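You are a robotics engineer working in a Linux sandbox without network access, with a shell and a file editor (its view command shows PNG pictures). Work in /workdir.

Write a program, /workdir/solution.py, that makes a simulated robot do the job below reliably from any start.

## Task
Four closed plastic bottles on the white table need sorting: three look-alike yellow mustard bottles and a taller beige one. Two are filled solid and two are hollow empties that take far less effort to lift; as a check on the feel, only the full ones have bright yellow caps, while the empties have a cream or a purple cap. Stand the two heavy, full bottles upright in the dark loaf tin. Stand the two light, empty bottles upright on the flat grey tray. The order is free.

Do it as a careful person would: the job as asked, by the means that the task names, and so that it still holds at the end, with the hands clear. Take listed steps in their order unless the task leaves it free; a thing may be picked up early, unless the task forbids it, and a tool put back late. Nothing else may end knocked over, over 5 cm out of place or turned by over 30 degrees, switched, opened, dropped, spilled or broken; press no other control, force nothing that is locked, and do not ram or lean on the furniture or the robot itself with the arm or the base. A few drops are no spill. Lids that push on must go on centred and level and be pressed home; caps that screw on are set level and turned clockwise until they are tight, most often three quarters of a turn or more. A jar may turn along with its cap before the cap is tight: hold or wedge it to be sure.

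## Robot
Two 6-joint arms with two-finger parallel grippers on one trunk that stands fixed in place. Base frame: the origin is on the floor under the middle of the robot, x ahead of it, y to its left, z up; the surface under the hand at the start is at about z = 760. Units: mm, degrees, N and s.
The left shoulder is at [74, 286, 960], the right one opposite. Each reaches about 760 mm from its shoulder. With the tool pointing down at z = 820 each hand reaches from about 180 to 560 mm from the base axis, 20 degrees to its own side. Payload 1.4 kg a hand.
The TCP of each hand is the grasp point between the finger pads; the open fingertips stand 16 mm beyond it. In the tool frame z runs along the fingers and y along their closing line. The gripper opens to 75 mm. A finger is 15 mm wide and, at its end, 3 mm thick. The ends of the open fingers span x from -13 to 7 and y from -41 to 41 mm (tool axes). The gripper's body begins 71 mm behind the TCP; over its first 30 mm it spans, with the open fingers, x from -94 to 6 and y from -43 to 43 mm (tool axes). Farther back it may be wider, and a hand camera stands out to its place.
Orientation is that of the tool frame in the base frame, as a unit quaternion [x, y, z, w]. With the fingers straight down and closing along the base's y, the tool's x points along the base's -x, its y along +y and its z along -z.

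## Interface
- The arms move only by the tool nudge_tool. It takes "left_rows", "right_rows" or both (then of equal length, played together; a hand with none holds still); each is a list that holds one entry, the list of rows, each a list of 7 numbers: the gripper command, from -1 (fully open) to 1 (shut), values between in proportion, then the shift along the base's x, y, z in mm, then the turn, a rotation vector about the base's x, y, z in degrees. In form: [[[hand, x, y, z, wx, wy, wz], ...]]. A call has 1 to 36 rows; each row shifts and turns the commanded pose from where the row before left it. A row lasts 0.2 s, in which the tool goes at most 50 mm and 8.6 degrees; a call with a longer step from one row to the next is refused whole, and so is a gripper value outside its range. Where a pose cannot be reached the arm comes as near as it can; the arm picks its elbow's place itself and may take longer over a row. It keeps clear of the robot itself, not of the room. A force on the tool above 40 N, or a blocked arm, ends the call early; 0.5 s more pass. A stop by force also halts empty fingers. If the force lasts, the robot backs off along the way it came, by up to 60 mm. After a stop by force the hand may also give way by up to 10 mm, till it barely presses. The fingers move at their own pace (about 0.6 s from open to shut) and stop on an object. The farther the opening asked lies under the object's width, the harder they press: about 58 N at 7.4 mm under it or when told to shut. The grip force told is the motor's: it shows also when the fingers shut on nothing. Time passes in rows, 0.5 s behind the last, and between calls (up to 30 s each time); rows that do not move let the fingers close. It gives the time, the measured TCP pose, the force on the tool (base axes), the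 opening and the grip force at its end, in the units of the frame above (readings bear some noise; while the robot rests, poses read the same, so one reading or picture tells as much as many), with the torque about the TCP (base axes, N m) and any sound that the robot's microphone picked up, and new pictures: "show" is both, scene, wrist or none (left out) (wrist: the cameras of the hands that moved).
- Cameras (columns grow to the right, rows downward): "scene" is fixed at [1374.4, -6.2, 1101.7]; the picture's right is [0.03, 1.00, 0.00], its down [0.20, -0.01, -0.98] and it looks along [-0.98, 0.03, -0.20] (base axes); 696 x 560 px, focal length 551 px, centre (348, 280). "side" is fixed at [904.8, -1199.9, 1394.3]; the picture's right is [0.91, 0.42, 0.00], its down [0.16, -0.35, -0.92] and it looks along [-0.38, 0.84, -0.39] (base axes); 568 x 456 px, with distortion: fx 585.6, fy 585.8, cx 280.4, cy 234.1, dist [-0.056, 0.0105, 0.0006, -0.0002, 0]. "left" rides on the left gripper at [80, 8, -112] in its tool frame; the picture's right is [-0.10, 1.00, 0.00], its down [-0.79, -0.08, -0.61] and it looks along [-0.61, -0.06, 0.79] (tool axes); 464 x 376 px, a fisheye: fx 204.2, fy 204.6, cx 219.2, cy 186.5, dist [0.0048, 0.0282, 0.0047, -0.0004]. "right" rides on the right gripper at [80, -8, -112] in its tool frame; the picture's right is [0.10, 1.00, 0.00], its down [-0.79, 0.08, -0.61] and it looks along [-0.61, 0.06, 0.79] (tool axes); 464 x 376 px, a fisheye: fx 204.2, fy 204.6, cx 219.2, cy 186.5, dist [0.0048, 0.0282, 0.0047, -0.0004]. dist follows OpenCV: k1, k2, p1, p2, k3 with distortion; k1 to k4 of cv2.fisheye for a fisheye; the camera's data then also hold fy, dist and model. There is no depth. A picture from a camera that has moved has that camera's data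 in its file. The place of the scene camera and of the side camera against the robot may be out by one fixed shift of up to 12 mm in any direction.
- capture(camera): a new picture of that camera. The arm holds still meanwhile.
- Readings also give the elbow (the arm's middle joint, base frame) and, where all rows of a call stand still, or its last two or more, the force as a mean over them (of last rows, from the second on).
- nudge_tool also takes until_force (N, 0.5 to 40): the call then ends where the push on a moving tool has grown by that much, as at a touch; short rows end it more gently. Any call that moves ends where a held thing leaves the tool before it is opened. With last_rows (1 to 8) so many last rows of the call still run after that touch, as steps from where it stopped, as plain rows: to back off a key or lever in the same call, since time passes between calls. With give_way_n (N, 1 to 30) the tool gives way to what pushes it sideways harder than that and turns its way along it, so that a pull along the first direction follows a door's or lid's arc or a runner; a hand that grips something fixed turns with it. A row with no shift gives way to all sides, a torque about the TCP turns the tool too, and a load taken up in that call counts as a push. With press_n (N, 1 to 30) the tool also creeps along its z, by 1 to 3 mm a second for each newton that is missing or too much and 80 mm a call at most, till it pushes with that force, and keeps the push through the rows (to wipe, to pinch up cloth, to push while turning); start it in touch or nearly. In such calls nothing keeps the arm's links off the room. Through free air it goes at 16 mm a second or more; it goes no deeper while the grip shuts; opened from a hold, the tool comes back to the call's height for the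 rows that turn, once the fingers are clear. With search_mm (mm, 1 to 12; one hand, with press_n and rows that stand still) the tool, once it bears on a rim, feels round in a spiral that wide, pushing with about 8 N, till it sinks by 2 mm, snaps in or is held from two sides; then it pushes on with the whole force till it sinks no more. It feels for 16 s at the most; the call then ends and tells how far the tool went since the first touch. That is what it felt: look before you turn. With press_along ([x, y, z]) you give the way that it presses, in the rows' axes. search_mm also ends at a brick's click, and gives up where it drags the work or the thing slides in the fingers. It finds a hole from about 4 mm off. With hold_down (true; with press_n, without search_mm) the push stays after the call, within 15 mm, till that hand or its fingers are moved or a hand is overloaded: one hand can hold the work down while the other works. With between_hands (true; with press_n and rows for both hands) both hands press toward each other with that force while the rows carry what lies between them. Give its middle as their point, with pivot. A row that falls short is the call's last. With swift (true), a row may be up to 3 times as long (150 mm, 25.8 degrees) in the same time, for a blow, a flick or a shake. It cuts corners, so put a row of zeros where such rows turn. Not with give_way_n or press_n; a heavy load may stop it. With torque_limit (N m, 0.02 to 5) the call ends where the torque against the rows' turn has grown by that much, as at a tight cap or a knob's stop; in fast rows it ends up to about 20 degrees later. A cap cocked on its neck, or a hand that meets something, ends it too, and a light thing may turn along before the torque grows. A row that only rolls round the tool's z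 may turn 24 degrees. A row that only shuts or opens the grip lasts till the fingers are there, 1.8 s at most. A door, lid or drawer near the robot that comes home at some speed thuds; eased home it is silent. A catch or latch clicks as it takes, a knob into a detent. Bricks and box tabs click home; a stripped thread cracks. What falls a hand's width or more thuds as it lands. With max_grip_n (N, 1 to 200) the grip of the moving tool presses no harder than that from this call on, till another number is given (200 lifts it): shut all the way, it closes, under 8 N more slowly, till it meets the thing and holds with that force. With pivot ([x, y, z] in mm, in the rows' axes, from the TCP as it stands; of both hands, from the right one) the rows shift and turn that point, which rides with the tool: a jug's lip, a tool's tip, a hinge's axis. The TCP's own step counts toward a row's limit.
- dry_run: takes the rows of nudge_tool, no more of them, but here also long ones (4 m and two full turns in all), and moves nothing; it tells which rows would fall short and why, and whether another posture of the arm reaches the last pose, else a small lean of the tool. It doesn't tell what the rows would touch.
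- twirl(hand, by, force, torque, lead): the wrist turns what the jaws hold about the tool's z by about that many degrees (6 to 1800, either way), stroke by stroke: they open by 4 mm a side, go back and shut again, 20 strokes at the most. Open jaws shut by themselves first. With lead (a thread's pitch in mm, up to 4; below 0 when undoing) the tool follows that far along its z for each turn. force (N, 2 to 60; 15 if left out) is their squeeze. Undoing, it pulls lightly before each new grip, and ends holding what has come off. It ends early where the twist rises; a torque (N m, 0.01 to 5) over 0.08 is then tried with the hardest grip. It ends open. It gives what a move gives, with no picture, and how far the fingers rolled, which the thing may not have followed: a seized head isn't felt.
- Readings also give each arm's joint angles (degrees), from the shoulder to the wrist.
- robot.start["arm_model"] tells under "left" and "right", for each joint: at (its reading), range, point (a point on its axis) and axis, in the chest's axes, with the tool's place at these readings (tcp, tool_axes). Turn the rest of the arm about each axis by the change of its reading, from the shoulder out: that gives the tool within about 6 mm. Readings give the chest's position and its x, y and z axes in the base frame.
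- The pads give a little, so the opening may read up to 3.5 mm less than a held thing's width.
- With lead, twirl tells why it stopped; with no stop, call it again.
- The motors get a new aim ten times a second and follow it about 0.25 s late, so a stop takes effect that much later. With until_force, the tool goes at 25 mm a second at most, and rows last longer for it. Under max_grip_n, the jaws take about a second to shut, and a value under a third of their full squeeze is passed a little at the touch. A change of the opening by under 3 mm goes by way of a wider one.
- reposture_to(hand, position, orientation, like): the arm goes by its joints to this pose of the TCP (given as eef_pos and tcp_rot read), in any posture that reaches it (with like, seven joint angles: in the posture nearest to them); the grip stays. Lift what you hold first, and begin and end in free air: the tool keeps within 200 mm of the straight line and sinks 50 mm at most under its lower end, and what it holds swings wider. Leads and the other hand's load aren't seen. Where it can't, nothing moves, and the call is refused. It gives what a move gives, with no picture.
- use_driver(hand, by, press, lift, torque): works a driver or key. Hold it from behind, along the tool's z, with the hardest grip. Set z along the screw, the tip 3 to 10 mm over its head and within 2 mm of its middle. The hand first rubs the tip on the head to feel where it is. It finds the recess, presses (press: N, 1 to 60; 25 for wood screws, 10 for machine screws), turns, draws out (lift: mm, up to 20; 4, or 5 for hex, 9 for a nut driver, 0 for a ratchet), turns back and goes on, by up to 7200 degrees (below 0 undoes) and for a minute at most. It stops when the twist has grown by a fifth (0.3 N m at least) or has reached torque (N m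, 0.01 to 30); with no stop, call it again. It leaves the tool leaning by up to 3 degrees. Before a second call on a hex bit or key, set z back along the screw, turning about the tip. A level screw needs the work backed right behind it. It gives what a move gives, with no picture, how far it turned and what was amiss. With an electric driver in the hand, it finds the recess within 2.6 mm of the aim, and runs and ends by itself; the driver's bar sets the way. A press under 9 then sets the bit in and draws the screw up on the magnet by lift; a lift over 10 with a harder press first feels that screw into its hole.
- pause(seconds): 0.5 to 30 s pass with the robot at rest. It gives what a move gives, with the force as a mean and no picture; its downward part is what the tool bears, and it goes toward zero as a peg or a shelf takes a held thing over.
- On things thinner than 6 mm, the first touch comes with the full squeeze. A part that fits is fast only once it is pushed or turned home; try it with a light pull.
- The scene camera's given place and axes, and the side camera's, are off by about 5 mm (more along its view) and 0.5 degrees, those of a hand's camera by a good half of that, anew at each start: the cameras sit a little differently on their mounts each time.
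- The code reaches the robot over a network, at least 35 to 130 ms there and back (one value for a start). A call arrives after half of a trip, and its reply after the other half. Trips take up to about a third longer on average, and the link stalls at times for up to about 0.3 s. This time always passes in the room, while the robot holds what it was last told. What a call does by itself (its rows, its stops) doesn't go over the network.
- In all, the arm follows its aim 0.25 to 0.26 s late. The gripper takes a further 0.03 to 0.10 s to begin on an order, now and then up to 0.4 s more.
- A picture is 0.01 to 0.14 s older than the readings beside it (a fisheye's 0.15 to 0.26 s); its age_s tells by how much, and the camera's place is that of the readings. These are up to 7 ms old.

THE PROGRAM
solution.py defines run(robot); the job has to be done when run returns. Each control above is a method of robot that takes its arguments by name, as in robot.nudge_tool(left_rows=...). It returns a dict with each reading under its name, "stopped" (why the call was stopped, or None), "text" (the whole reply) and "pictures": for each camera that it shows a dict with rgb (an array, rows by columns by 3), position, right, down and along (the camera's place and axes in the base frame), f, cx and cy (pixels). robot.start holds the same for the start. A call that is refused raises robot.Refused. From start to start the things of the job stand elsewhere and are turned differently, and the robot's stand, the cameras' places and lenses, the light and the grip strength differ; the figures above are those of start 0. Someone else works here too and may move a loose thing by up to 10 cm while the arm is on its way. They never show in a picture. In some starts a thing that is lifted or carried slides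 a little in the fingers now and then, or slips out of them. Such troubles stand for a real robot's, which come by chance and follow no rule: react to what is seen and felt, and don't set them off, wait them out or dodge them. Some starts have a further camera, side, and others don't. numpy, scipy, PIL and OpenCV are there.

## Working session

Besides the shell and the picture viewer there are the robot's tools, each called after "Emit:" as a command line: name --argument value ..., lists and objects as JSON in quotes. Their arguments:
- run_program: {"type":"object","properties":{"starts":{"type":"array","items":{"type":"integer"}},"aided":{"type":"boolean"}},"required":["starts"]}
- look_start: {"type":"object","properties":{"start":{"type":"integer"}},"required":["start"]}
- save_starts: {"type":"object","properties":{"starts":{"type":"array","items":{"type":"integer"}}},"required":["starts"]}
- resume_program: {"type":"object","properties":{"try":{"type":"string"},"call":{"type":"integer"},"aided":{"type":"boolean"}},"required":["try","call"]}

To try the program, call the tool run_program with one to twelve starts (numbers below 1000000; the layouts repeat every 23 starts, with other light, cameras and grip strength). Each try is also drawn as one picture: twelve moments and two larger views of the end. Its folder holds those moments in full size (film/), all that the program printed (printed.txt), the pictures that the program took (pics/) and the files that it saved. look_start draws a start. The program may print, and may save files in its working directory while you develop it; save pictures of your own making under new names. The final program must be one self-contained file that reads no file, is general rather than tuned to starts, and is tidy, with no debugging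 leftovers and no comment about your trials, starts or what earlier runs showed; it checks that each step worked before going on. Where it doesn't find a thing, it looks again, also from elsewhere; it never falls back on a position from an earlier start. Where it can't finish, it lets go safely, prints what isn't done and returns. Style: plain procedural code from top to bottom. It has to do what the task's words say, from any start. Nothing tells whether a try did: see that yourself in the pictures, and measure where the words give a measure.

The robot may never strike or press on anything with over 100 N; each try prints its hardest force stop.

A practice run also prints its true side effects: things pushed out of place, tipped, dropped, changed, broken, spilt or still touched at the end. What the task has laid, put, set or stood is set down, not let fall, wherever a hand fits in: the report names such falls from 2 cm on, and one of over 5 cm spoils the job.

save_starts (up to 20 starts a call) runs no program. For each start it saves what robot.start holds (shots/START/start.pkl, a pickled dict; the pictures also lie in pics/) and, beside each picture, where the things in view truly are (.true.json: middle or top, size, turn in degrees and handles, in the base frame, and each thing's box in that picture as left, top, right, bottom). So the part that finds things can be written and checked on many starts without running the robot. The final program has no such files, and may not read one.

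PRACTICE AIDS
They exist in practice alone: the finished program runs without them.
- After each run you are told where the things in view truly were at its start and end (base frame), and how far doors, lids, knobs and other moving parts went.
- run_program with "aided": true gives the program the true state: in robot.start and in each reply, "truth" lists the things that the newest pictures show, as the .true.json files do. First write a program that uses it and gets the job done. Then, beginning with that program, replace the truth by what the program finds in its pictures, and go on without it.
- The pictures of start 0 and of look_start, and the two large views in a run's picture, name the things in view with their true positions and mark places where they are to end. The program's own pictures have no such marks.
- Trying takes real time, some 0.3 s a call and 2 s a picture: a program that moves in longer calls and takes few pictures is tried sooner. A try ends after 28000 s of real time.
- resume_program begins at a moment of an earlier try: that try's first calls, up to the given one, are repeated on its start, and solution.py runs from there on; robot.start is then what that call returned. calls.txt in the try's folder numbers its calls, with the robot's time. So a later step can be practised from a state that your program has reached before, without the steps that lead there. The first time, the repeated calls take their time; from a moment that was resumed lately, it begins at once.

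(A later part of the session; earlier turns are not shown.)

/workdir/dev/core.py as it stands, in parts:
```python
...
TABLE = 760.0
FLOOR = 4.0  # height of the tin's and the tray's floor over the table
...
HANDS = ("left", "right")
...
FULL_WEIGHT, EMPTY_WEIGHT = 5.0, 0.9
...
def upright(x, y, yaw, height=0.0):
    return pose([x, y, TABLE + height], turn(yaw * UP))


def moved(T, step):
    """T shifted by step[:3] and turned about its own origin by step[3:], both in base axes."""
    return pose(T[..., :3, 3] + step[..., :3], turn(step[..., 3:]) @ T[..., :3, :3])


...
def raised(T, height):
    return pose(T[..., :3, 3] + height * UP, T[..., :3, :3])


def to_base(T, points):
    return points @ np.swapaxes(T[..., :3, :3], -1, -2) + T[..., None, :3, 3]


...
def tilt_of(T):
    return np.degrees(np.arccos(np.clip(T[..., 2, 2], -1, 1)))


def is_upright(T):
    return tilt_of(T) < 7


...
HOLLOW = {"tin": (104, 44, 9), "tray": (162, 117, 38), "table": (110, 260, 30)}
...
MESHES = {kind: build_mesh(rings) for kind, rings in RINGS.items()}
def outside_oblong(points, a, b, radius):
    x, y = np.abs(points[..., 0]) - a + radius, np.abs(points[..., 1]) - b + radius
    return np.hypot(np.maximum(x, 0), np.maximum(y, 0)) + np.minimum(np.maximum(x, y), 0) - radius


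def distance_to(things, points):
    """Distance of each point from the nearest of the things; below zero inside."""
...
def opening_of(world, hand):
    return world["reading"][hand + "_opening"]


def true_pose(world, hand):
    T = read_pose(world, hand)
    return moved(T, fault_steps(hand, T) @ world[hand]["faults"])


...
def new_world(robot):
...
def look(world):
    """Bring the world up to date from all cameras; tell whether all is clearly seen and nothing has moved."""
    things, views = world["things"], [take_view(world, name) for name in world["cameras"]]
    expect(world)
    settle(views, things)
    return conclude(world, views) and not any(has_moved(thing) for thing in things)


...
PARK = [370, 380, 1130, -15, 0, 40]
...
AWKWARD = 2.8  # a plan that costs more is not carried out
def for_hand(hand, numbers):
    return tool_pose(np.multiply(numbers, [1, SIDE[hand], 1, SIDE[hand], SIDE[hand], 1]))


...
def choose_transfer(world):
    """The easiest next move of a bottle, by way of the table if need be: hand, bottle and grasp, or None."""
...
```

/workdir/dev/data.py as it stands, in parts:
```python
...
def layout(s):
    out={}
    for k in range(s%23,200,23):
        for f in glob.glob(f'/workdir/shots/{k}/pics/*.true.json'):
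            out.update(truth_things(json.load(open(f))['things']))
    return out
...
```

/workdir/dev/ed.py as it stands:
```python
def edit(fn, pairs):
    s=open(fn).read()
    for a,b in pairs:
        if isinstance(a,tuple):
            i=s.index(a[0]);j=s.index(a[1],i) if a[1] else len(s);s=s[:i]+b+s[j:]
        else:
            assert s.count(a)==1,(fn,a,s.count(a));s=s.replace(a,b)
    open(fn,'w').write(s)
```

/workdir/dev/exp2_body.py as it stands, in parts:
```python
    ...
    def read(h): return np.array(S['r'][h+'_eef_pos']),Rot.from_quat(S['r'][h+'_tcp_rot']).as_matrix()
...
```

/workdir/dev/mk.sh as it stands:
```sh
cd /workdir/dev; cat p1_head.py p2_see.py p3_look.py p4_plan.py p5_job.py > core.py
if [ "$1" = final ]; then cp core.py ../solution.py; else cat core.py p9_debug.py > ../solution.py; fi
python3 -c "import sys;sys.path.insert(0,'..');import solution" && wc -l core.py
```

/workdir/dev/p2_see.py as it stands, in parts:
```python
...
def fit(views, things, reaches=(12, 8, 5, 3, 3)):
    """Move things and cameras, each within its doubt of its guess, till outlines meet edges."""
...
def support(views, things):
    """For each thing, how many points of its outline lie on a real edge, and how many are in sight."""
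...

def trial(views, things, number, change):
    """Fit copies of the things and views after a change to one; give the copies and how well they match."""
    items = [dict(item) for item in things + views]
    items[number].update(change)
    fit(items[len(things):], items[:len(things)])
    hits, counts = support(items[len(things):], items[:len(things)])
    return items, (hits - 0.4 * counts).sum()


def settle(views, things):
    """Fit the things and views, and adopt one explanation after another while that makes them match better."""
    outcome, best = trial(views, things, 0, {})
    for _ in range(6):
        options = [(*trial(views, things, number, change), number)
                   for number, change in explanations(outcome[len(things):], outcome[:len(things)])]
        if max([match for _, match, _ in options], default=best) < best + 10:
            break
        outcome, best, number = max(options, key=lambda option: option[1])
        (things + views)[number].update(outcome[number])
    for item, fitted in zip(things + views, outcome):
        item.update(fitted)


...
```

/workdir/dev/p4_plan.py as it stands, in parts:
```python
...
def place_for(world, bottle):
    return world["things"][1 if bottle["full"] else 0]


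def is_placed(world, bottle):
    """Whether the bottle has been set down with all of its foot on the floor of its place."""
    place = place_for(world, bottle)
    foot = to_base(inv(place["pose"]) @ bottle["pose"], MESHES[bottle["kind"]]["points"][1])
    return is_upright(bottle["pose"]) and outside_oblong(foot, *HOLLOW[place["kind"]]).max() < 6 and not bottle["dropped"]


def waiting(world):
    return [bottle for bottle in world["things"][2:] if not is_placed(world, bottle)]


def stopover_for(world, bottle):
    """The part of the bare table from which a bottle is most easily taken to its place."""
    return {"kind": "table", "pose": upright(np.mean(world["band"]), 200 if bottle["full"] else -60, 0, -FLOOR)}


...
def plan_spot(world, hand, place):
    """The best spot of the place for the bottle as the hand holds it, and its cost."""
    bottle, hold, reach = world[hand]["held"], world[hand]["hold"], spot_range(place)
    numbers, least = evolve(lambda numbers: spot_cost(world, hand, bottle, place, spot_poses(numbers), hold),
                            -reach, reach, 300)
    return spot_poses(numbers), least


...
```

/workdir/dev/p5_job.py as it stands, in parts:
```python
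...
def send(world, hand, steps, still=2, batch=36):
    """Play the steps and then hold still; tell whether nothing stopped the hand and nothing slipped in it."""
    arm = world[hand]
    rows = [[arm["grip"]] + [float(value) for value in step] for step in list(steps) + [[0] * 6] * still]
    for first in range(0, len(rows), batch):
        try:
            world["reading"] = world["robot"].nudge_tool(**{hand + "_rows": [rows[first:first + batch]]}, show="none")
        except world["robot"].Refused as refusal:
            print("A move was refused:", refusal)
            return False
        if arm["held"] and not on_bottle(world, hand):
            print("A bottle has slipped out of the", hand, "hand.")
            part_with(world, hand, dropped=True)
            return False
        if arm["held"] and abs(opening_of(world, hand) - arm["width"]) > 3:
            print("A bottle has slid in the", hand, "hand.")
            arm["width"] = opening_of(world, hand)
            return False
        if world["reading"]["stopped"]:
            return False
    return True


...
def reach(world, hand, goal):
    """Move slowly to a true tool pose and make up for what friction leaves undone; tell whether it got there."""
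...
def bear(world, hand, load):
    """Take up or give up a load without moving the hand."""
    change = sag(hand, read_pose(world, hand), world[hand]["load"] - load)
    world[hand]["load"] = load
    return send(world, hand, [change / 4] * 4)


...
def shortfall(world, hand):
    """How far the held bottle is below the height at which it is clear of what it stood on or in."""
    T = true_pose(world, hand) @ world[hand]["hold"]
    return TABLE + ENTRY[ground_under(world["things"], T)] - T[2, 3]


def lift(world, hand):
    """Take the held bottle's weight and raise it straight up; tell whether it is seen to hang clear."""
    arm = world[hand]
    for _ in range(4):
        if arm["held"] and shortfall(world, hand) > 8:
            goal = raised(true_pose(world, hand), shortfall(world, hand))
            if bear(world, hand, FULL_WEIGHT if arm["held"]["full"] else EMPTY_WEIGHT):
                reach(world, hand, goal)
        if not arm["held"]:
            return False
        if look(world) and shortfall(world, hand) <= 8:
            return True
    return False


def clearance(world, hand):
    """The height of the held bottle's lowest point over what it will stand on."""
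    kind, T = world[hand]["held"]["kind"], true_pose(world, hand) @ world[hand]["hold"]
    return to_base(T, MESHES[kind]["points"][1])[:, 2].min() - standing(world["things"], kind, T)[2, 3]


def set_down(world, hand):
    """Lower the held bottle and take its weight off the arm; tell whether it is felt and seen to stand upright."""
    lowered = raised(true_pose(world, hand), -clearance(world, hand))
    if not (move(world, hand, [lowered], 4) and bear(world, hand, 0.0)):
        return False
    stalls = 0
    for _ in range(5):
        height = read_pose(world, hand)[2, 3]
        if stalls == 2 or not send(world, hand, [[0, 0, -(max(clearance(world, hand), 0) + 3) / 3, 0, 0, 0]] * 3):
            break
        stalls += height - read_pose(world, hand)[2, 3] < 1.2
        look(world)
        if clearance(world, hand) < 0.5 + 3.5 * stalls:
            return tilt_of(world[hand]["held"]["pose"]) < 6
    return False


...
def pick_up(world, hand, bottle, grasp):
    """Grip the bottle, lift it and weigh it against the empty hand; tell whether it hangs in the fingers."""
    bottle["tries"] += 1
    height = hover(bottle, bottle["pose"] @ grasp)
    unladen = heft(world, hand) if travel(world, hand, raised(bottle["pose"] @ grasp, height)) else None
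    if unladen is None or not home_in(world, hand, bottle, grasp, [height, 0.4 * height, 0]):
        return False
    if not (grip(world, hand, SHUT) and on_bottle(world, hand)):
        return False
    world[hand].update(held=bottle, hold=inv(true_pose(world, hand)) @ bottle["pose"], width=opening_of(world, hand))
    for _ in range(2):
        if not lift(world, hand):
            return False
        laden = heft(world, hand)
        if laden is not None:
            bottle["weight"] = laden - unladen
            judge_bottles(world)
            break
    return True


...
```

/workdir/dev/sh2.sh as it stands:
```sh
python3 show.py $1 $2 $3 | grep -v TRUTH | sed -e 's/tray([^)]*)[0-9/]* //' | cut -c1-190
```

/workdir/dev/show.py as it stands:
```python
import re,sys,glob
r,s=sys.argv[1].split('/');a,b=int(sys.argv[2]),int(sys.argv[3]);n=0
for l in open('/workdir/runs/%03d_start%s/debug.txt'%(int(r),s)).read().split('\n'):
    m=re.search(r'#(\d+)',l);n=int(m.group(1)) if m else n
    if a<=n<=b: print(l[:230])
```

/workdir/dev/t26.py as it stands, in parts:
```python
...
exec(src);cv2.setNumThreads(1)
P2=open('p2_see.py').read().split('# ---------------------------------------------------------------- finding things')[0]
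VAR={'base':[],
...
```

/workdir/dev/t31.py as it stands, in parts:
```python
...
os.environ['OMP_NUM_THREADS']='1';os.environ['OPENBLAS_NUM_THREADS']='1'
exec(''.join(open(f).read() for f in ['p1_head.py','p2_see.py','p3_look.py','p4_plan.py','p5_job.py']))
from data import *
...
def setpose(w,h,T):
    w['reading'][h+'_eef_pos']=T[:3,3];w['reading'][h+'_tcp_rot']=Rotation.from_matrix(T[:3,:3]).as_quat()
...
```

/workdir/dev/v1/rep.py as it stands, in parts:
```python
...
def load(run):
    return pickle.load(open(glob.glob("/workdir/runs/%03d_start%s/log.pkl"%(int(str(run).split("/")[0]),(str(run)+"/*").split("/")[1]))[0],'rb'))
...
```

```bash
cd /workdir/dev && sh sh2.sh 17/15 36 52; echo; sh sh2.sh 17/33 116 131
```

```text
      #36 t70 l g1 n6 d[13.7 -7.2 19.7 -2.1 -4.3  0.9] p[398.0, 66.7, 869.0] F[-1.07, 0.71, -2.64] op 54.0  
      #37 t72 l g1 n4 d[-1.4  1.  29.3 -0.   0.3  0.2] p[394.6, 69.6, 886.5] FNone op 54.0  
      #38 t72 l g1 n1 d[0. 0. 0. 0. 0. 0.] p[394.6, 69.6, 886.6] F[-0.49, 0.76, -6.58] op 54.0  
      #39 t74 l g1 n4 d[ 2.7 -2.6 12.1 -1.1 -0.9  0.3] p[405.8, 65.8, 913.3] F[-0.43, 0.4, -3.91] op 35.2  
   TRIALS 7 {-1: 657, 3: 825} RELOCATE
   look #43  tin(575,326,0.0;-178,0.0)223/235 tall(518,28,0.0;-53,0.0)266/310 mustF(400,61,0.5;-164,0.9)265/294 must(618,41,0.0;-85,0.0)185/221 mustF(583,188,0.0;53,0.0)218/250
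         left 292/355 news [-0.7 -0.4 -0.7  0.2 -0.1 -0.2] tool [405.2  64.4 919.1  14.9  -1.4  51. ] slide [41.7  1.6 19.  -0.7  3.1  0.1]
      #44 t84 l g1 n6 d[0. 0. 0. 0. 0. 0.] p[405.8, 65.5, 913.4] F[-0.64, 0.53, -3.19] op 34.8  
      #45 t86 l g1 n4 d[-0.7  1.4 29.7  0.  -0.   0.2] p[402.8, 66.2, 940.6] FNone op 12.6  
< lift False
< pick_up False
> let_go  left mustF(395,60,0.0;-164,0.0) [432s]
      #46 t88 l g-1 n5 d[0. 0. 0. 0. 0. 0.] p[407.0, 63.6, 946.5] F[-0.77, 0.1, -2.02] op 74.9  
      #47 t90 l g-1 n7 d[ 0.2  0.3 47.  -0.   0.  -0. ] p[409.9, 61.2, 994.2] F[0.17, 0.37, -1.89] op 74.9  
      #48 t91 l g-1 n3 d[-2.7  2.7 -0.7  0.5  0.7 -0.1] p[407.2, 64.0, 994.9] F[1.49, -1.79, -0.89] op 74.9  
   look #52  tin(575,326,0.0;-178,0.0)237/250 tall(518,28,0.0;-52,0.0)305/363 mustF(398,61,0.0;-163,0.0)249/287 must(618,41,0.0;-85,0.0)195/231 mustF(583,188,0.0;53,0.0)240/265
         left 266/336 news [-0.3  0.2  0.3 -0.1 -0.   0.1] tool [ 406.    62.2 1001.1   15.1   -2.8   51.3] 
> choose_transfer  [442s]
< choose_transfer [left mustF(398,61,0.0;-163,0.0) [  1.2  -0.  113.8 180.    0.   49.2]]
> pick_up  left mustF(398,61,0.0;-163,0.0) [  1.2  -0.  113.8 180.    0.   49.2] [516s]
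> travel  left [397.4  60.2 991.8  16.6   0.   49.2] [516s]

   look #116  tin(432,407,0.0;55,0.0)84/91 tall(572,-366,4.0;-161,0.0)261/342 must(667,80,0.0;-134,0.0)232/253 mustF(334,135,0.0;-63,0.0)176/183 mustF(529,193,0.0;-58,0.0)215/255
         left 256/348 news [ 0.2  0.2 -0.3  0.2 -0.   0. ] tool [529.9 192.7 874.9 -57.9  -0.1  40.6] 
< home_in True
      #117 t188 l g1 n5 d[0. 0. 0. 0. 0. 0.] p[531.6, 191.8, 878.3] F[-0.08, 0.21, -0.15] op 54.5  
> lift  left [701s]
      #118 t190 l g1 n6 d[16.5 -5.4 24.8 -1.6 -5.1 -0.7] p[533.5, 192.9, 880.0] F[-0.63, -0.38, -4.18] op 54.5  
      #119 t192 l g1 n4 d[-3.1 -0.9 28.4  0.   0.4 -0.2] p[542.9, 188.4, 931.7] FNone op 35.4  
   TRIALS 13 {-1: 638, 5: 787} RELOCATE
   look #123  tin(432,407,0.0;55,0.0)102/111 tall(573,-366,4.0;-161,0.0)302/348 must(667,80,0.0;-134,0.0)248/263 mustF(334,135,0.0;-62,0.0)143/151 mustF(529,191,1.4;-58,3.6)223/251
         left 277/325 news [ 0.1  0.2 -0.1 -0.1 -0.1 -0.1] tool [541.  189.  927.6 -58.2   3.   44. ] slide [ 45.5 -18.5  26.3   4.8   4.   -4.6]
      #124 t208 l g1 n6 d[0. 0. 0. 0. 0. 0.] p[542.8, 188.3, 931.6] F[-2.76, 0.2, 0.06] op 35.4  
      #125 t210 l g1 n4 d[-1.1  0.4 29.  -0.1 -0.1  0. ] p[543.0, 187.9, 956.4] FNone op 0.1 STOP stopped in row 4 (left hand): the held thing left the tool; the commanded pose is now the me
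< lift False
< pick_up False
> let_go  left mustF(527,191,0.0;-58,0.0) [784s]
      #126 t212 l g-1 n5 d[0. 0. 0. 0. 0. 0.] p[542.8, 188.0, 956.4] F[-1.99, 0.15, -0.68] op 75.0  
      #127 t214 l g-1 n7 d[ 0.3  0.2 47.9  0.   0.  -0. ] p[543.7, 187.2, 1003.0] F[-3.4, 0.08, -2.28] op 75.0  
   TRIALS 5 {-1: 826, 5: 826} 
   look #131  tin(433,407,0.0;55,0.0)108/115 tall(573,-366,4.0;-161,0.0)291/342 must(668,80,0.0;-134,0.0)294/310 mustF(334,135,0.0;-62,0.0)133/139 mustF(513,193,0.0;-60,0.0)224/232
         left 276/303 news [ 0.7  0.5  0.8  0.1 -0.1 -0.1] tool [542.1 188.  999.8 -58.4   2.6  43.6] 
> choose_transfer  [831s]
< choose_transfer [left mustF(334,135,0.0;-62,0.0) [  0.4  -0.  114.9   0.    0.   38. ]]
> pick_up  left mustF(334,135,0.0;-62,0.0) [  0.4  -0.  114.9   0.    0.   38. ] [933s]
> travel  left [334.1 134.8 992.9 -62.4   0.   38. ] [933s]
```

```bash
cd /workdir/dev && python3 show.py 17/308 236 248 | grep look | cut -c1-230; python3 rep.py 17/308 247:left,scene 255:left,scene 349:left,scene 2>&1 | tail -3
```

```text
   look #239  tray(621,-251,0.0;85,0.0)154/228 tin(429,435,0.0;-76,0.0)73/100 tall(628,-334,4.0;-7,0.0)132/148 mustF(423,483,4.0;-76,0.0)90/116 must(716,111,0.0;-64,0.0)88/92 mustF(441,384,82.8;-106,0.4)146/165
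   look #247  tray(621,-251,0.0;85,0.0)177/228 tin(429,436,0.0;-76,0.0)104/120 tall(628,-334,4.0;-7,0.0)132/150 mustF(422,483,4.0;-76,0.0)75/117 must(716,111,0.0;-63,0.0)88/91 mustF(441,382,40.6;-107,1.4)124/139
```

View /workdir/view/a.png

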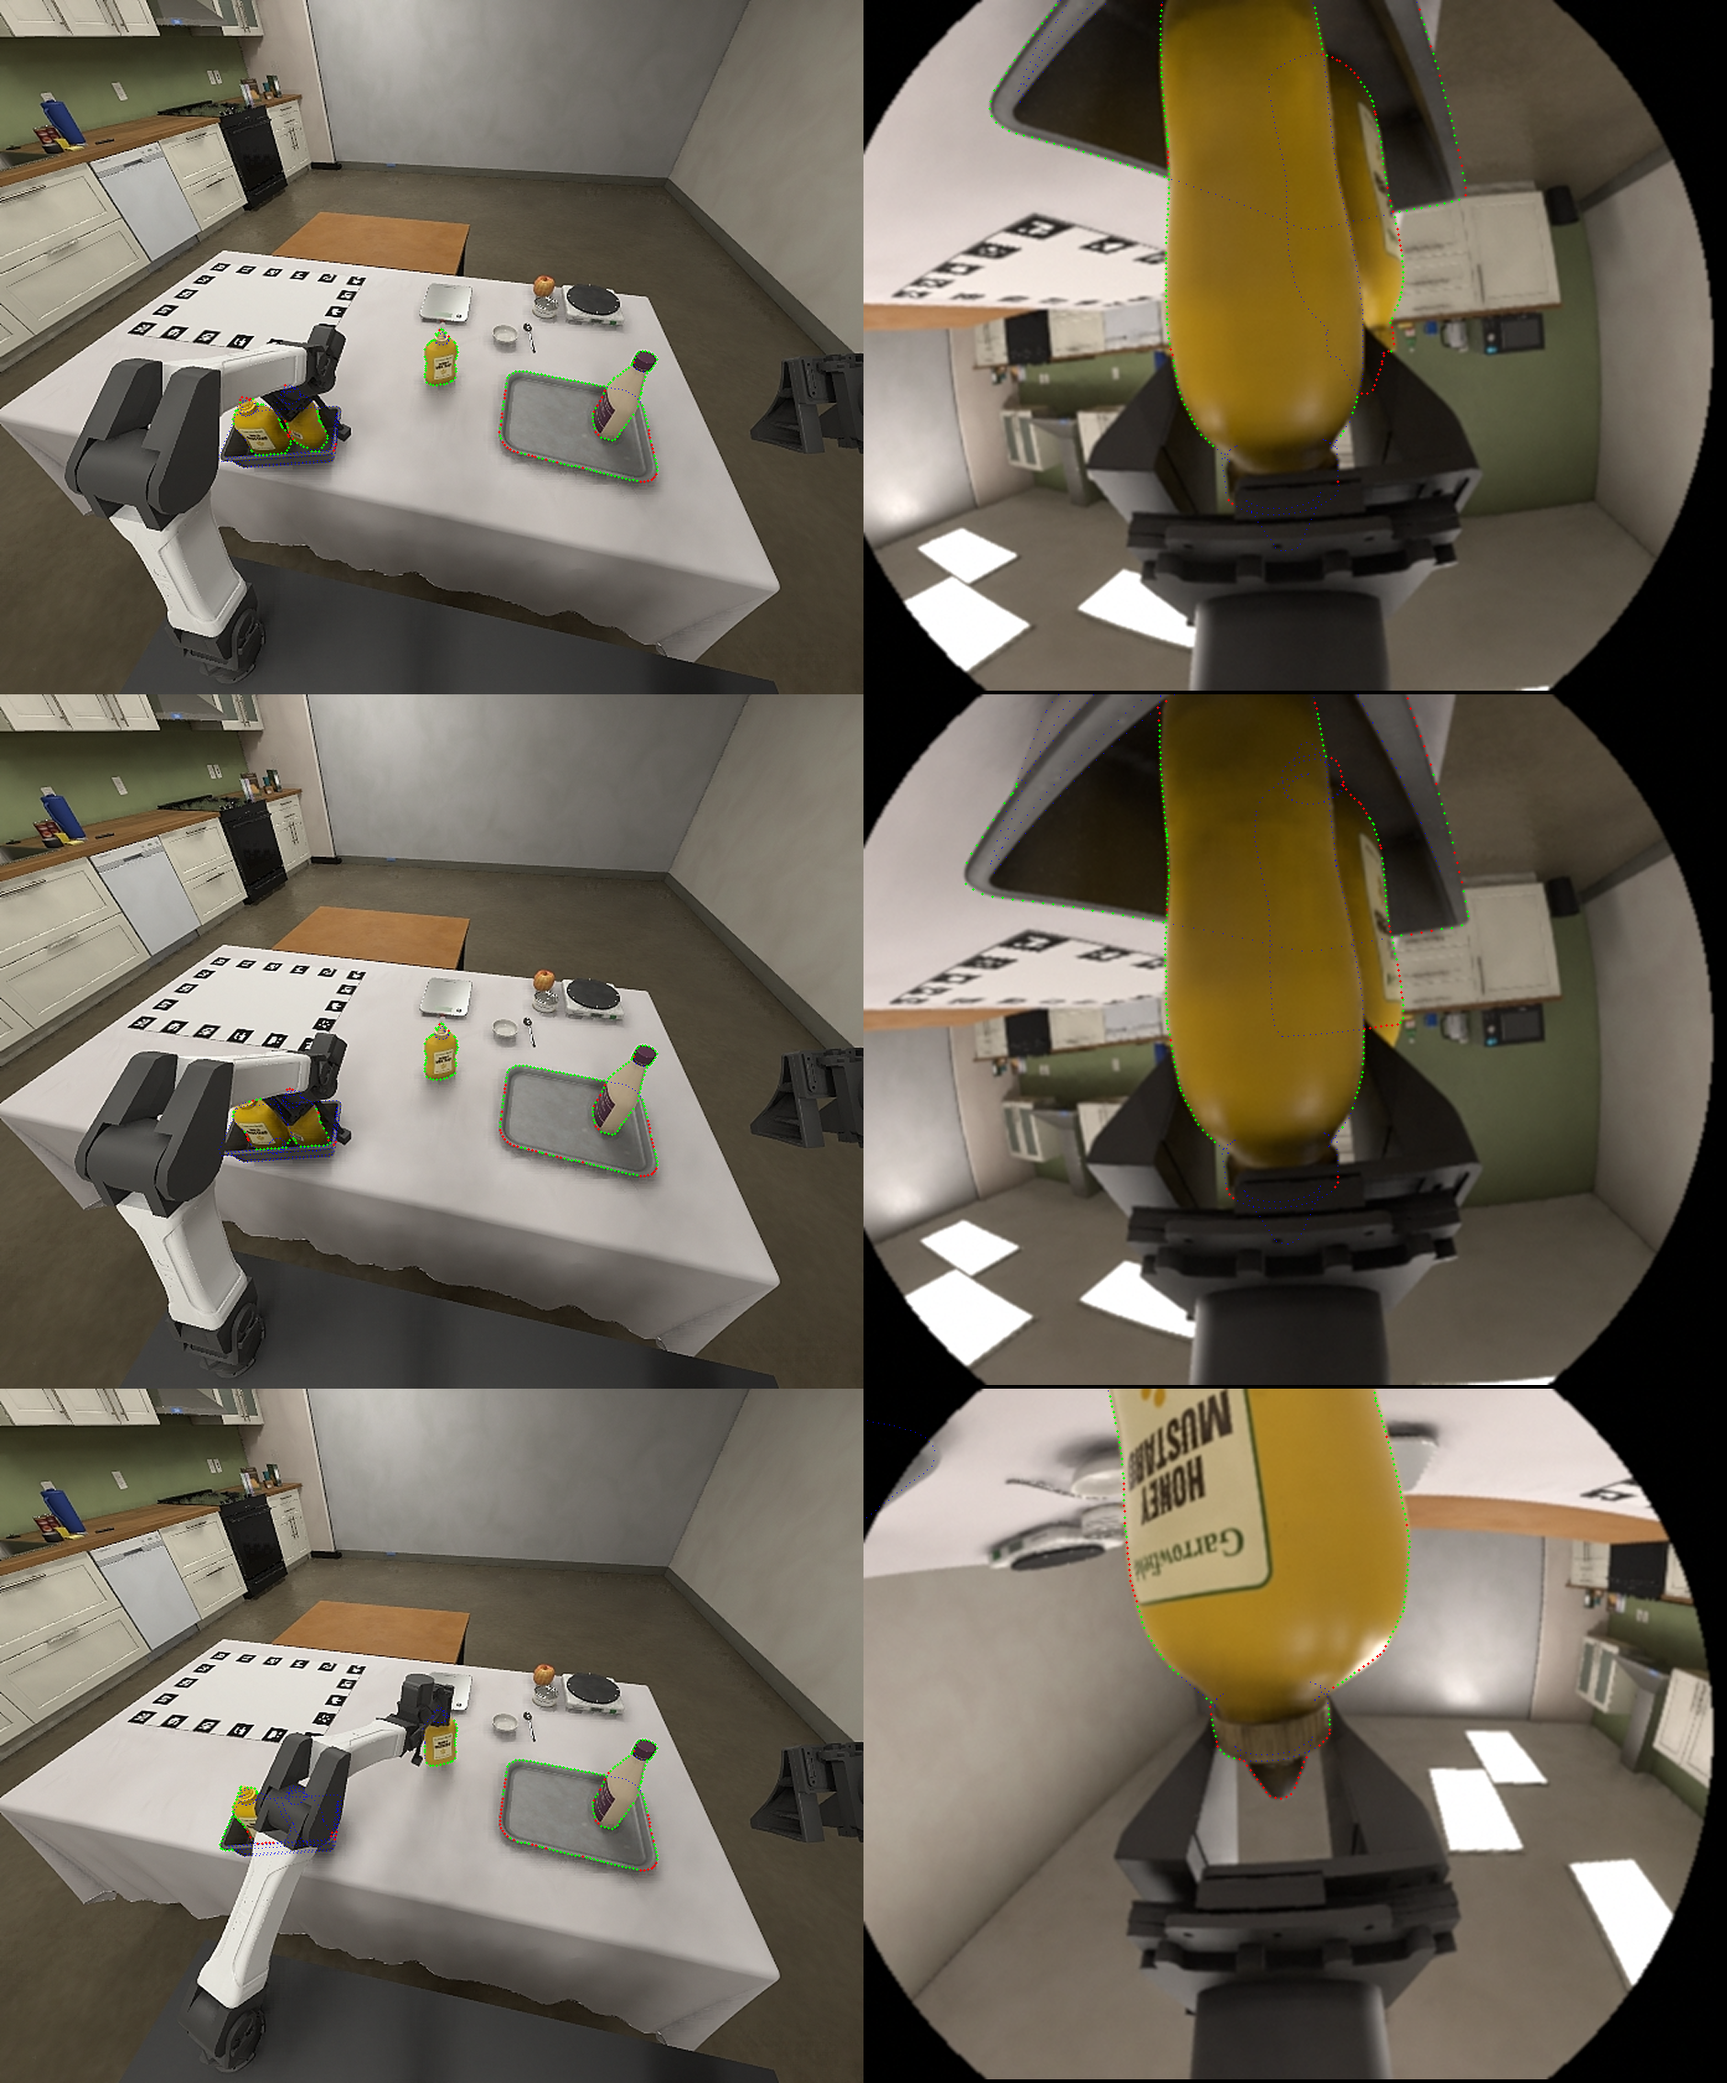

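```bash
cd /workdir/dev && python3 - <<'EOF'
from ed import edit
edit('p2_see.py',[
(('def trial(views, things, number, change):','def settle(views, things):'),
'''def oddness(thing):
    """How much better a pose has to match for being unlikely: fallen over, or even sunk into the table."""
    sunk = to_base(thing["pose"], MESHES[thing["kind"]]["points"])[..., 2].min() < TABLE - 12
    return 100 * sunk + 20 * (tilt_of(thing["pose"]) > 25)


def trial(views, things, number, change):
    """Fit copies of the things and views after a change to one; give the copies and how well they match."""
    items = [dict(item) for item in things + views]
    items[number].update(change)
    things, views = items[:len(things)], items[len(things):]
    fit(views, things)
    hits, counts = support(views, things)
    return items, (hits - 0.4 * counts).sum() - sum(map(oddness, things))


''')])
edit('p5_job.py',[
('''            arm["width"] = opening_of(world, hand)
''','''            arm.update(width=opening_of(world, hand), slid=True)
'''),
(('def lift(world, hand):','def clearance(world, hand):'),''),
(('def set_down(world, hand):','    """Lower the held'),
'''def lift(world, hand):
    """Raise the held bottle straight up unless it has slid to the ground; tell whether it is seen to hang clear."""
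    arm = world[hand]
    for _ in range(5):
        if not arm["held"]:
            break
        if look(world) and shortfall(world, hand) < 8:
            return True
        if arm["slid"] and clearance(world, hand) < 6:
            break
        goal = raised(true_pose(world, hand), max(shortfall(world, hand), 0))
        if bear(world, hand, FULL_WEIGHT if arm["held"]["full"] else EMPTY_WEIGHT):
            reach(world, hand, goal)
    return False


def set_down(world, hand):
'''),
('''    world[hand].update(held=bottle, hold=inv(true_pose(world, hand)) @ bottle["pose"], width=opening_of(world, hand))
''','''    world[hand].update(held=bottle, hold=inv(true_pose(world, hand)) @ bottle["pose"],
                       width=opening_of(world, hand), slid=False)
'''),
])
EOF
python3 t41.py 17/308:255 16/22:269 17/15:43 17/308:119; sed -n '/^def shortfall/,/^def let_go/p' p5_job.py
```

```text
17/308:255 True 16.4s tin(429,435,0.0;-76,0.0) tall(628,-334,4.0;-7,0.0) must(422,483,4.0;-75,0.0) must(716,111,0.0;-63,0.0) must(436,384,13.3;-107,1.6)
     [([623.0, -329.0, 885.0], 176.0, 0), ([410.0, 485.0, 844.0], -79.0, 0), ([427.0, 389.0, 855.0], 76.0, 1), ([706.0, 115.0, 840.0], -63.0, 0), ([417.0, 435.0, 795.0], -76.0, 0)]
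16/22:269 True 24.0s tin(672,424,0.0;-92,0.0) tall(723,-265,4.0;-77,0.0) must(666,475,4.0;87,0.0) must(580,-223,4.0;57,0.0) must(550,155,0.3;175,1.5)
     [([714.0, -267.0, 885.0], 103.0, 0), ([542.0, 152.0, 841.0], 175.0, 1), ([661.0, 476.0, 844.0], -89.0, 0), ([571.0, -224.0, 844.0], 58.0, 0), ([667.0, 423.0, 795.0], -92.0, 0)]
17/15:43 True 7.8s tin(575,326,0.0;-178,0.0) tall(518,28,0.0;-53,0.0) must(400,61,0.5;-164,0.9) must(618,41,0.0;-85,0.0) must(583,188,0.0;53,0.0)
     [([515.0, 25.0, 881.0], 129.0, 0), ([397.0, 59.0, 840.0], 15.0, 1), ([579.0, 185.0, 840.0], 51.0, 0), ([614.0, 38.0, 840.0], -85.0, 0), ([570.0, 323.0, 795.0], 2.0, 0)]
17/308:119 True 22.2s tin(429,433,0.0;-75,0.0) tall(629,-335,4.0;-6,0.0) must(523,212,33.9;-137,7.2) must(717,111,0.0;-64,0.0) must(673,341,0.0;164,0.0)
     [([623.0, -329.0, 885.0], 176.0, 0), ([523.0, 211.0, 874.0], -137.0, 7), ([661.0, 344.0, 840.0], -16.0, 0), ([706.0, 115.0, 840.0], -63.0, 0), ([417.0, 435.0, 795.0], -76.0, 0)]
def shortfall(world, hand):
    """How far the held bottle is below the height at which it is clear of what it stood on or in."""
    T = true_pose(world, hand) @ world[hand]["hold"]
    return TABLE + ENTRY[ground_under(world["things"], T)] - T[2, 3]


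def clearance(world, hand):
    """The height of the held bottle's lowest point over what it will stand on."""
    kind, T = world[hand]["held"]["kind"], true_pose(world, hand) @ world[hand]["hold"]
    return to_base(T, MESHES[kind]["points"][1])[:, 2].min() - standing(world["things"], kind, T)[2, 3]


def lift(world, hand):
    """Raise the held bottle straight up unless it has slid to the ground; tell whether it is seen to hang clear."""
    arm = world[hand]
    for _ in range(5):
        if not arm["held"]:
            break
        if look(world) and shortfall(world, hand) < 8:
            return True
        if arm["slid"] and clearance(world, hand) < 6:
            break
        goal = raised(true_pose(world, hand), max(shortfall(world, hand), 0))
        if bear(world, hand, FULL_WEIGHT if arm["held"]["full"] else EMPTY_WEIGHT):
            reach(world, hand, goal)
    return False


def set_down(world, hand):
    """Lower the held bottle and take its weight off the arm; tell whether it is felt and seen to stand upright."""
    lowered = raised(true_pose(world, hand), -clearance(world, hand))
    if not (move(world, hand, [lowered], 4) and bear(world, hand, 0.0)):
        return False
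    stalls = 0
    for _ in range(5):
        height = read_pose(world, hand)[2, 3]
        if stalls == 2 or not send(world, hand, [[0, 0, -(max(clearance(world, hand), 0) + 3) / 3, 0, 0, 0]] * 3):
            break
        stalls += height - read_pose(world, hand)[2, 3] < 1.2
        look(world)
        if clearance(world, hand) < 0.5 + 3.5 * stalls:
            return tilt_of(world[hand]["held"]["pose"]) < 6
    return False


def let_go(world, hand, bottle):
```

```bash
cd /workdir/dev && sh mk.sh && cat > t40.py <<'EOF'
import pickle,glob,sys,numpy as np,collections
n=0;names=collections.Counter()
for d in sorted(glob.glob('/workdir/runs/01[4-7]_start*')):
    start,LOG,ST=pickle.load(open(d+'/log.pkl','rb'))[:3]
    if 'truth' not in start: continue
    def pick(r): return {t['name']:np.r_[t['centre'],t['yaw']] for t in r.get('truth',[]) if 'centre' in t and not t['name'].endswith('cap')}
    pos=pick(start);out=[];n+=1;names.update(pos.keys());shut=False
    for i,(name,k,r) in enumerate(LOG):
        for nm,p in pick(r).items():
            if nm in pos and not nm.endswith('bottle') and np.linalg.norm((p-pos[nm])[:3])>5: out.append((i,nm,(p-pos[nm]).round().tolist()))
            pos[nm]=p
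    if out: print(d.split('/')[-1],out[:3])
print(n,'aided runs checked',names)
EOF
timeout 550 python3 t40.py | cut -c1-400 | tail -12
```

```text
1237 core.pyTraceback (most recent call last):
  File "/workdir/dev/t40.py", line 9, in <module>
    for nm,p in pick(r).items():
                ~~~~^^^
  File "/workdir/dev/t40.py", line 6, in pick
    def pick(r): return {t['name']:np.r_[t['centre'],t['yaw']] for t in r.get('truth',[]) if 'centre' in t and not t['name'].endswith('cap')}
                                                     ~^^^^^^^
KeyError: 'yaw'
```

```bash
cd /workdir/dev && sed -i "s/t\['yaw'\]/t.get('yaw',0)/" t40.py && timeout 550 python3 t40.py | cut -c1-400 | tail -12
```

```text
015_start15 [(251, 'loaf tin', [-6.0, 45.0, 0.0, -23.0]), (252, 'loaf tin', [3.0, 16.0, 0.0, -7.0]), (253, 'loaf tin', [5.0, 7.0, 7.0, -1.0])]
016_start22 [(278, 'loaf tin', [10.0, 43.0, 0.0, 2.0]), (279, 'loaf tin', [2.0, 20.0, 0.0, 1.0]), (280, 'loaf tin', [-1.0, 27.0, 0.0, 0.0])]
48 aided runs checked Counter({'cleanser bottle': 48, 'object tray': 48, 'mild mustard bottle': 48, 'mustard bottle': 48, 'honey mustard bottle': 48, 'loaf tin': 38})
```

```bash
cd /workdir/dev && awk 'length>120 {print FILENAME": "FNR": "length}' p[1-5]*.py; python3 -m pyflakes core.py 2>&1 | head; cat t31.py; python3 - <<'EOF'
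import re
s=open('/workdir/dev/core.py').read()
for n in re.findall(r'^def (\w+)',s,re.M)+re.findall(r'^([A-Z_]+)\b',s,re.M):
    if len(re.findall(r'\b'+n+r'\b',s))<2: print('unused',n)
EOF
```

```text
p4_plan.py: 39: 122
python3.13: No module named pyflakes
import os
os.environ['OMP_NUM_THREADS']='1';os.environ['OPENBLAS_NUM_THREADS']='1'
exec(''.join(open(f).read() for f in ['p1_head.py','p2_see.py','p3_look.py','p4_plan.py','p5_job.py']))
from data import *
import time,sys,types
np.set_printoptions(precision=0,suppress=True,linewidth=170)
def setpose(w,h,T):
    w['reading'][h+'_eef_pos']=T[:3,3];w['reading'][h+'_tcp_rot']=Rotation.from_matrix(T[:3,:3]).as_quat()
def one(s):
    d=dict(start(s));w=new_world(types.SimpleNamespace(start=d));L=layout(s);out=[f'layout {s}']
    w['things']=[dict(name=k,kind={'honey':'mustard','mild':'mustard','must':'mustard'}.get(k,k),pose=upright(*L[k]),full=k in('mild','must'),dropped=False,tries=0) for k in ['tray','tin','tall','honey','mild','must']]
    depths=[t['pose'][0,3] for t in w['things']];w['band']=min(depths),max(depths)
    for h in HANDS: setpose(w,h,for_hand(h,PARK))
    for n in range(7):
        W=waiting(w)
        if not W: break
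        opts=[(plan_transfer(w,h,b,p,place_for(w,b)),h,b,place_for(w,b),p) for b in W for h in (HANDS[:1] if b['full'] else HANDS) for p in GRIP_HEIGHTS[b['kind']]]
        best=min(opts,key=lambda o:o[0][1]+(o[4]=='cap' and o[2]['kind']=='mustard')*0.8)
        (g,c),h,b,pl,p=best
        allc=[(o[4],o[1][0],round(o[0][1],1)) for o in opts if o[2] is b and o[0][1]<9]
        G=b['pose']@g
        w[h]['held']=b;w[h]['hold']=inv(g)
        sp,c2=plan_spot(w,h,pl);T=pl['pose']@sp
        b['pose']=T;w[h]['held']=None;w[h]['hold']=np.eye(4)
        out.append(f"  {b['name']:5s} {h:5s} {p:4s} c {c:.2f} {c2:.2f} grasp {tool_numbers(G)[[0,1,3,5]]} place {tool_numbers(T@g)[[0,1,3]]} spot {sp[:2,3]} {yaw_of(sp):.0f} {allc}")
    return '\n'.join(out)
if __name__=='__main__':
    from multiprocessing import Pool
    for r in Pool(2).imap(one,range(23)): print(r)
```

```bash
cd /workdir/dev && python3 - <<'EOF'
from ed import edit
edit('p4_plan.py',[
('''    return is_upright(bottle["pose"]) and outside_oblong(foot, *HOLLOW[place["kind"]]).max() < 6 and not bottle["dropped"]
''','''    inside = outside_oblong(foot, *HOLLOW[place["kind"]]).max() < 6
    return inside and is_upright(bottle["pose"]) and not bottle["dropped"]
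'''),
('''    """The part of the bare table from which a bottle is most easily taken to its place."""
    return {"kind": "table", "pose": upright(np.mean(world["band"]), 200 if bottle["full"] else -60, 0, -FLOOR)}
''','''    """A part of the bare table that both hands reach, toward the bottle's place."""
    side = 0.35 * place_for(world, bottle)["pose"][1, 3]
    return {"kind": "table", "pose": upright(np.mean(world["band"]), side, 0, -FLOOR)}
''')])
EOF
cat > t42.py <<'EOF'
exec(open('t31.py').read().split('def one')[0])
def one(job):
    s,seed=job;R=np.random.default_rng(s*100+seed)
    d=dict(start(s));w=new_world(types.SimpleNamespace(start=d));L=layout(s);out=[]
    w['things']=T=[dict(name=k,kind={'honey':'mustard','mild':'mustard','must':'mustard'}.get(k,k),pose=upright(*L[k]),full=k in('mild','must'),dropped=False,tries=0) for k in ['tray','tin','tall','honey','mild','must']]
    depths=[t['pose'][0,3] for t in T];w['band']=min(depths),max(depths);what=''
    while seed:
        t=T[R.integers(6)];a=R.uniform(0,6.3);P=moved(t['pose'],np.r_[R.uniform(60,100)*np.r_[np.cos(a),np.sin(a)],0,0,0,R.uniform(-30,30)])
        if distance_to([o for o in T if o is not t],to_base(P,MESHES[t['kind']]['points'][1:].reshape(-1,3))).min()>15 and P[0,3]>280: t['pose']=P;what=f"{t['name']}->{P[:2,3]}";break
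    for h in HANDS: setpose(w,h,for_hand(h,PARK))
    for n in range(8):
        c=choose_transfer(w)
        if not c: break
        h,b,g=c;b['tries']+=1;w[h]['held']=b;w[h]['hold']=inv(g);pl=place_for(w,b)
        sp,c2=plan_spot(w,h,pl)
        if c2>AWKWARD: pl=stopover_for(w,b);sp,c2=plan_spot(w,h,pl)
        b['pose']=pl['pose']@sp;w[h]['held']=None;w[h]['hold']=np.eye(4)
        out.append(f"{b['name']}/{h[0]}/{pl['kind']}/{c2:.1f}")
    return f"{'OK  ' if not waiting(w) else 'FAIL'} {len(out)} layout {s} {what} "+' '.join(out)
if __name__=='__main__':
    from multiprocessing import Pool
    for r in Pool(2).imap(one,[(s,k) for k in map(int,sys.argv[1:]) for s in range(23)]): print(r,flush=True)
EOF
timeout 570 python3 t42.py 0 1 2 > t42.out; wc -l t42.out; grep -v "^OK   4" t42.out
```

```text
12 t42.out
```

```bash
cd /workdir/dev && cat t42.out; sh mk.sh; nohup python3 t42.py 1 2 > t42.out 2>&1 &
```

```text
OK   4 layout 0  tall/r/tray/0.3 mild/l/tin/0.4 honey/r/tray/0.2 must/l/tin/0.3
OK   4 layout 1  tall/r/tray/0.3 honey/r/tray/0.3 mild/l/tin/0.5 must/l/tin/0.7
OK   4 layout 2  tall/r/tray/0.3 honey/r/tray/0.3 must/l/tin/0.6 mild/l/tin/0.4
OK   4 layout 3  tall/r/tray/0.2 mild/l/tin/0.3 must/l/tin/0.3 honey/l/tray/0.2
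OK   4 layout 4  tall/r/tray/0.3 mild/l/tin/0.4 must/r/tin/0.3 honey/r/tray/0.3
OK   4 layout 5  tall/r/tray/0.3 mild/l/tin/0.3 must/l/tin/0.4 honey/l/tray/0.2
OK   4 layout 6  mild/l/tin/0.4 tall/r/tray/0.3 must/l/tin/0.3 honey/l/tray/0.3
OK   4 layout 7  tall/r/tray/0.3 mild/l/tin/0.3 must/l/tin/0.3 honey/l/tray/0.2
OK   4 layout 8  tall/r/tray/0.3 honey/r/tray/0.2 must/l/tin/0.4 mild/l/tin/0.5
OK   4 layout 9  tall/r/tray/0.3 mild/l/tin/0.4 must/l/tin/0.4 honey/l/tray/0.3
OK   4 layout 10  tall/r/tray/0.2 must/l/tin/0.3 mild/l/tin/0.3 honey/l/tray/0.2
OK   4 layout 11  tall/r/tray/0.3 honey/r/tray/0.4 mild/l/tin/0.3 must/l/tin/0.3
1239 core.py
```

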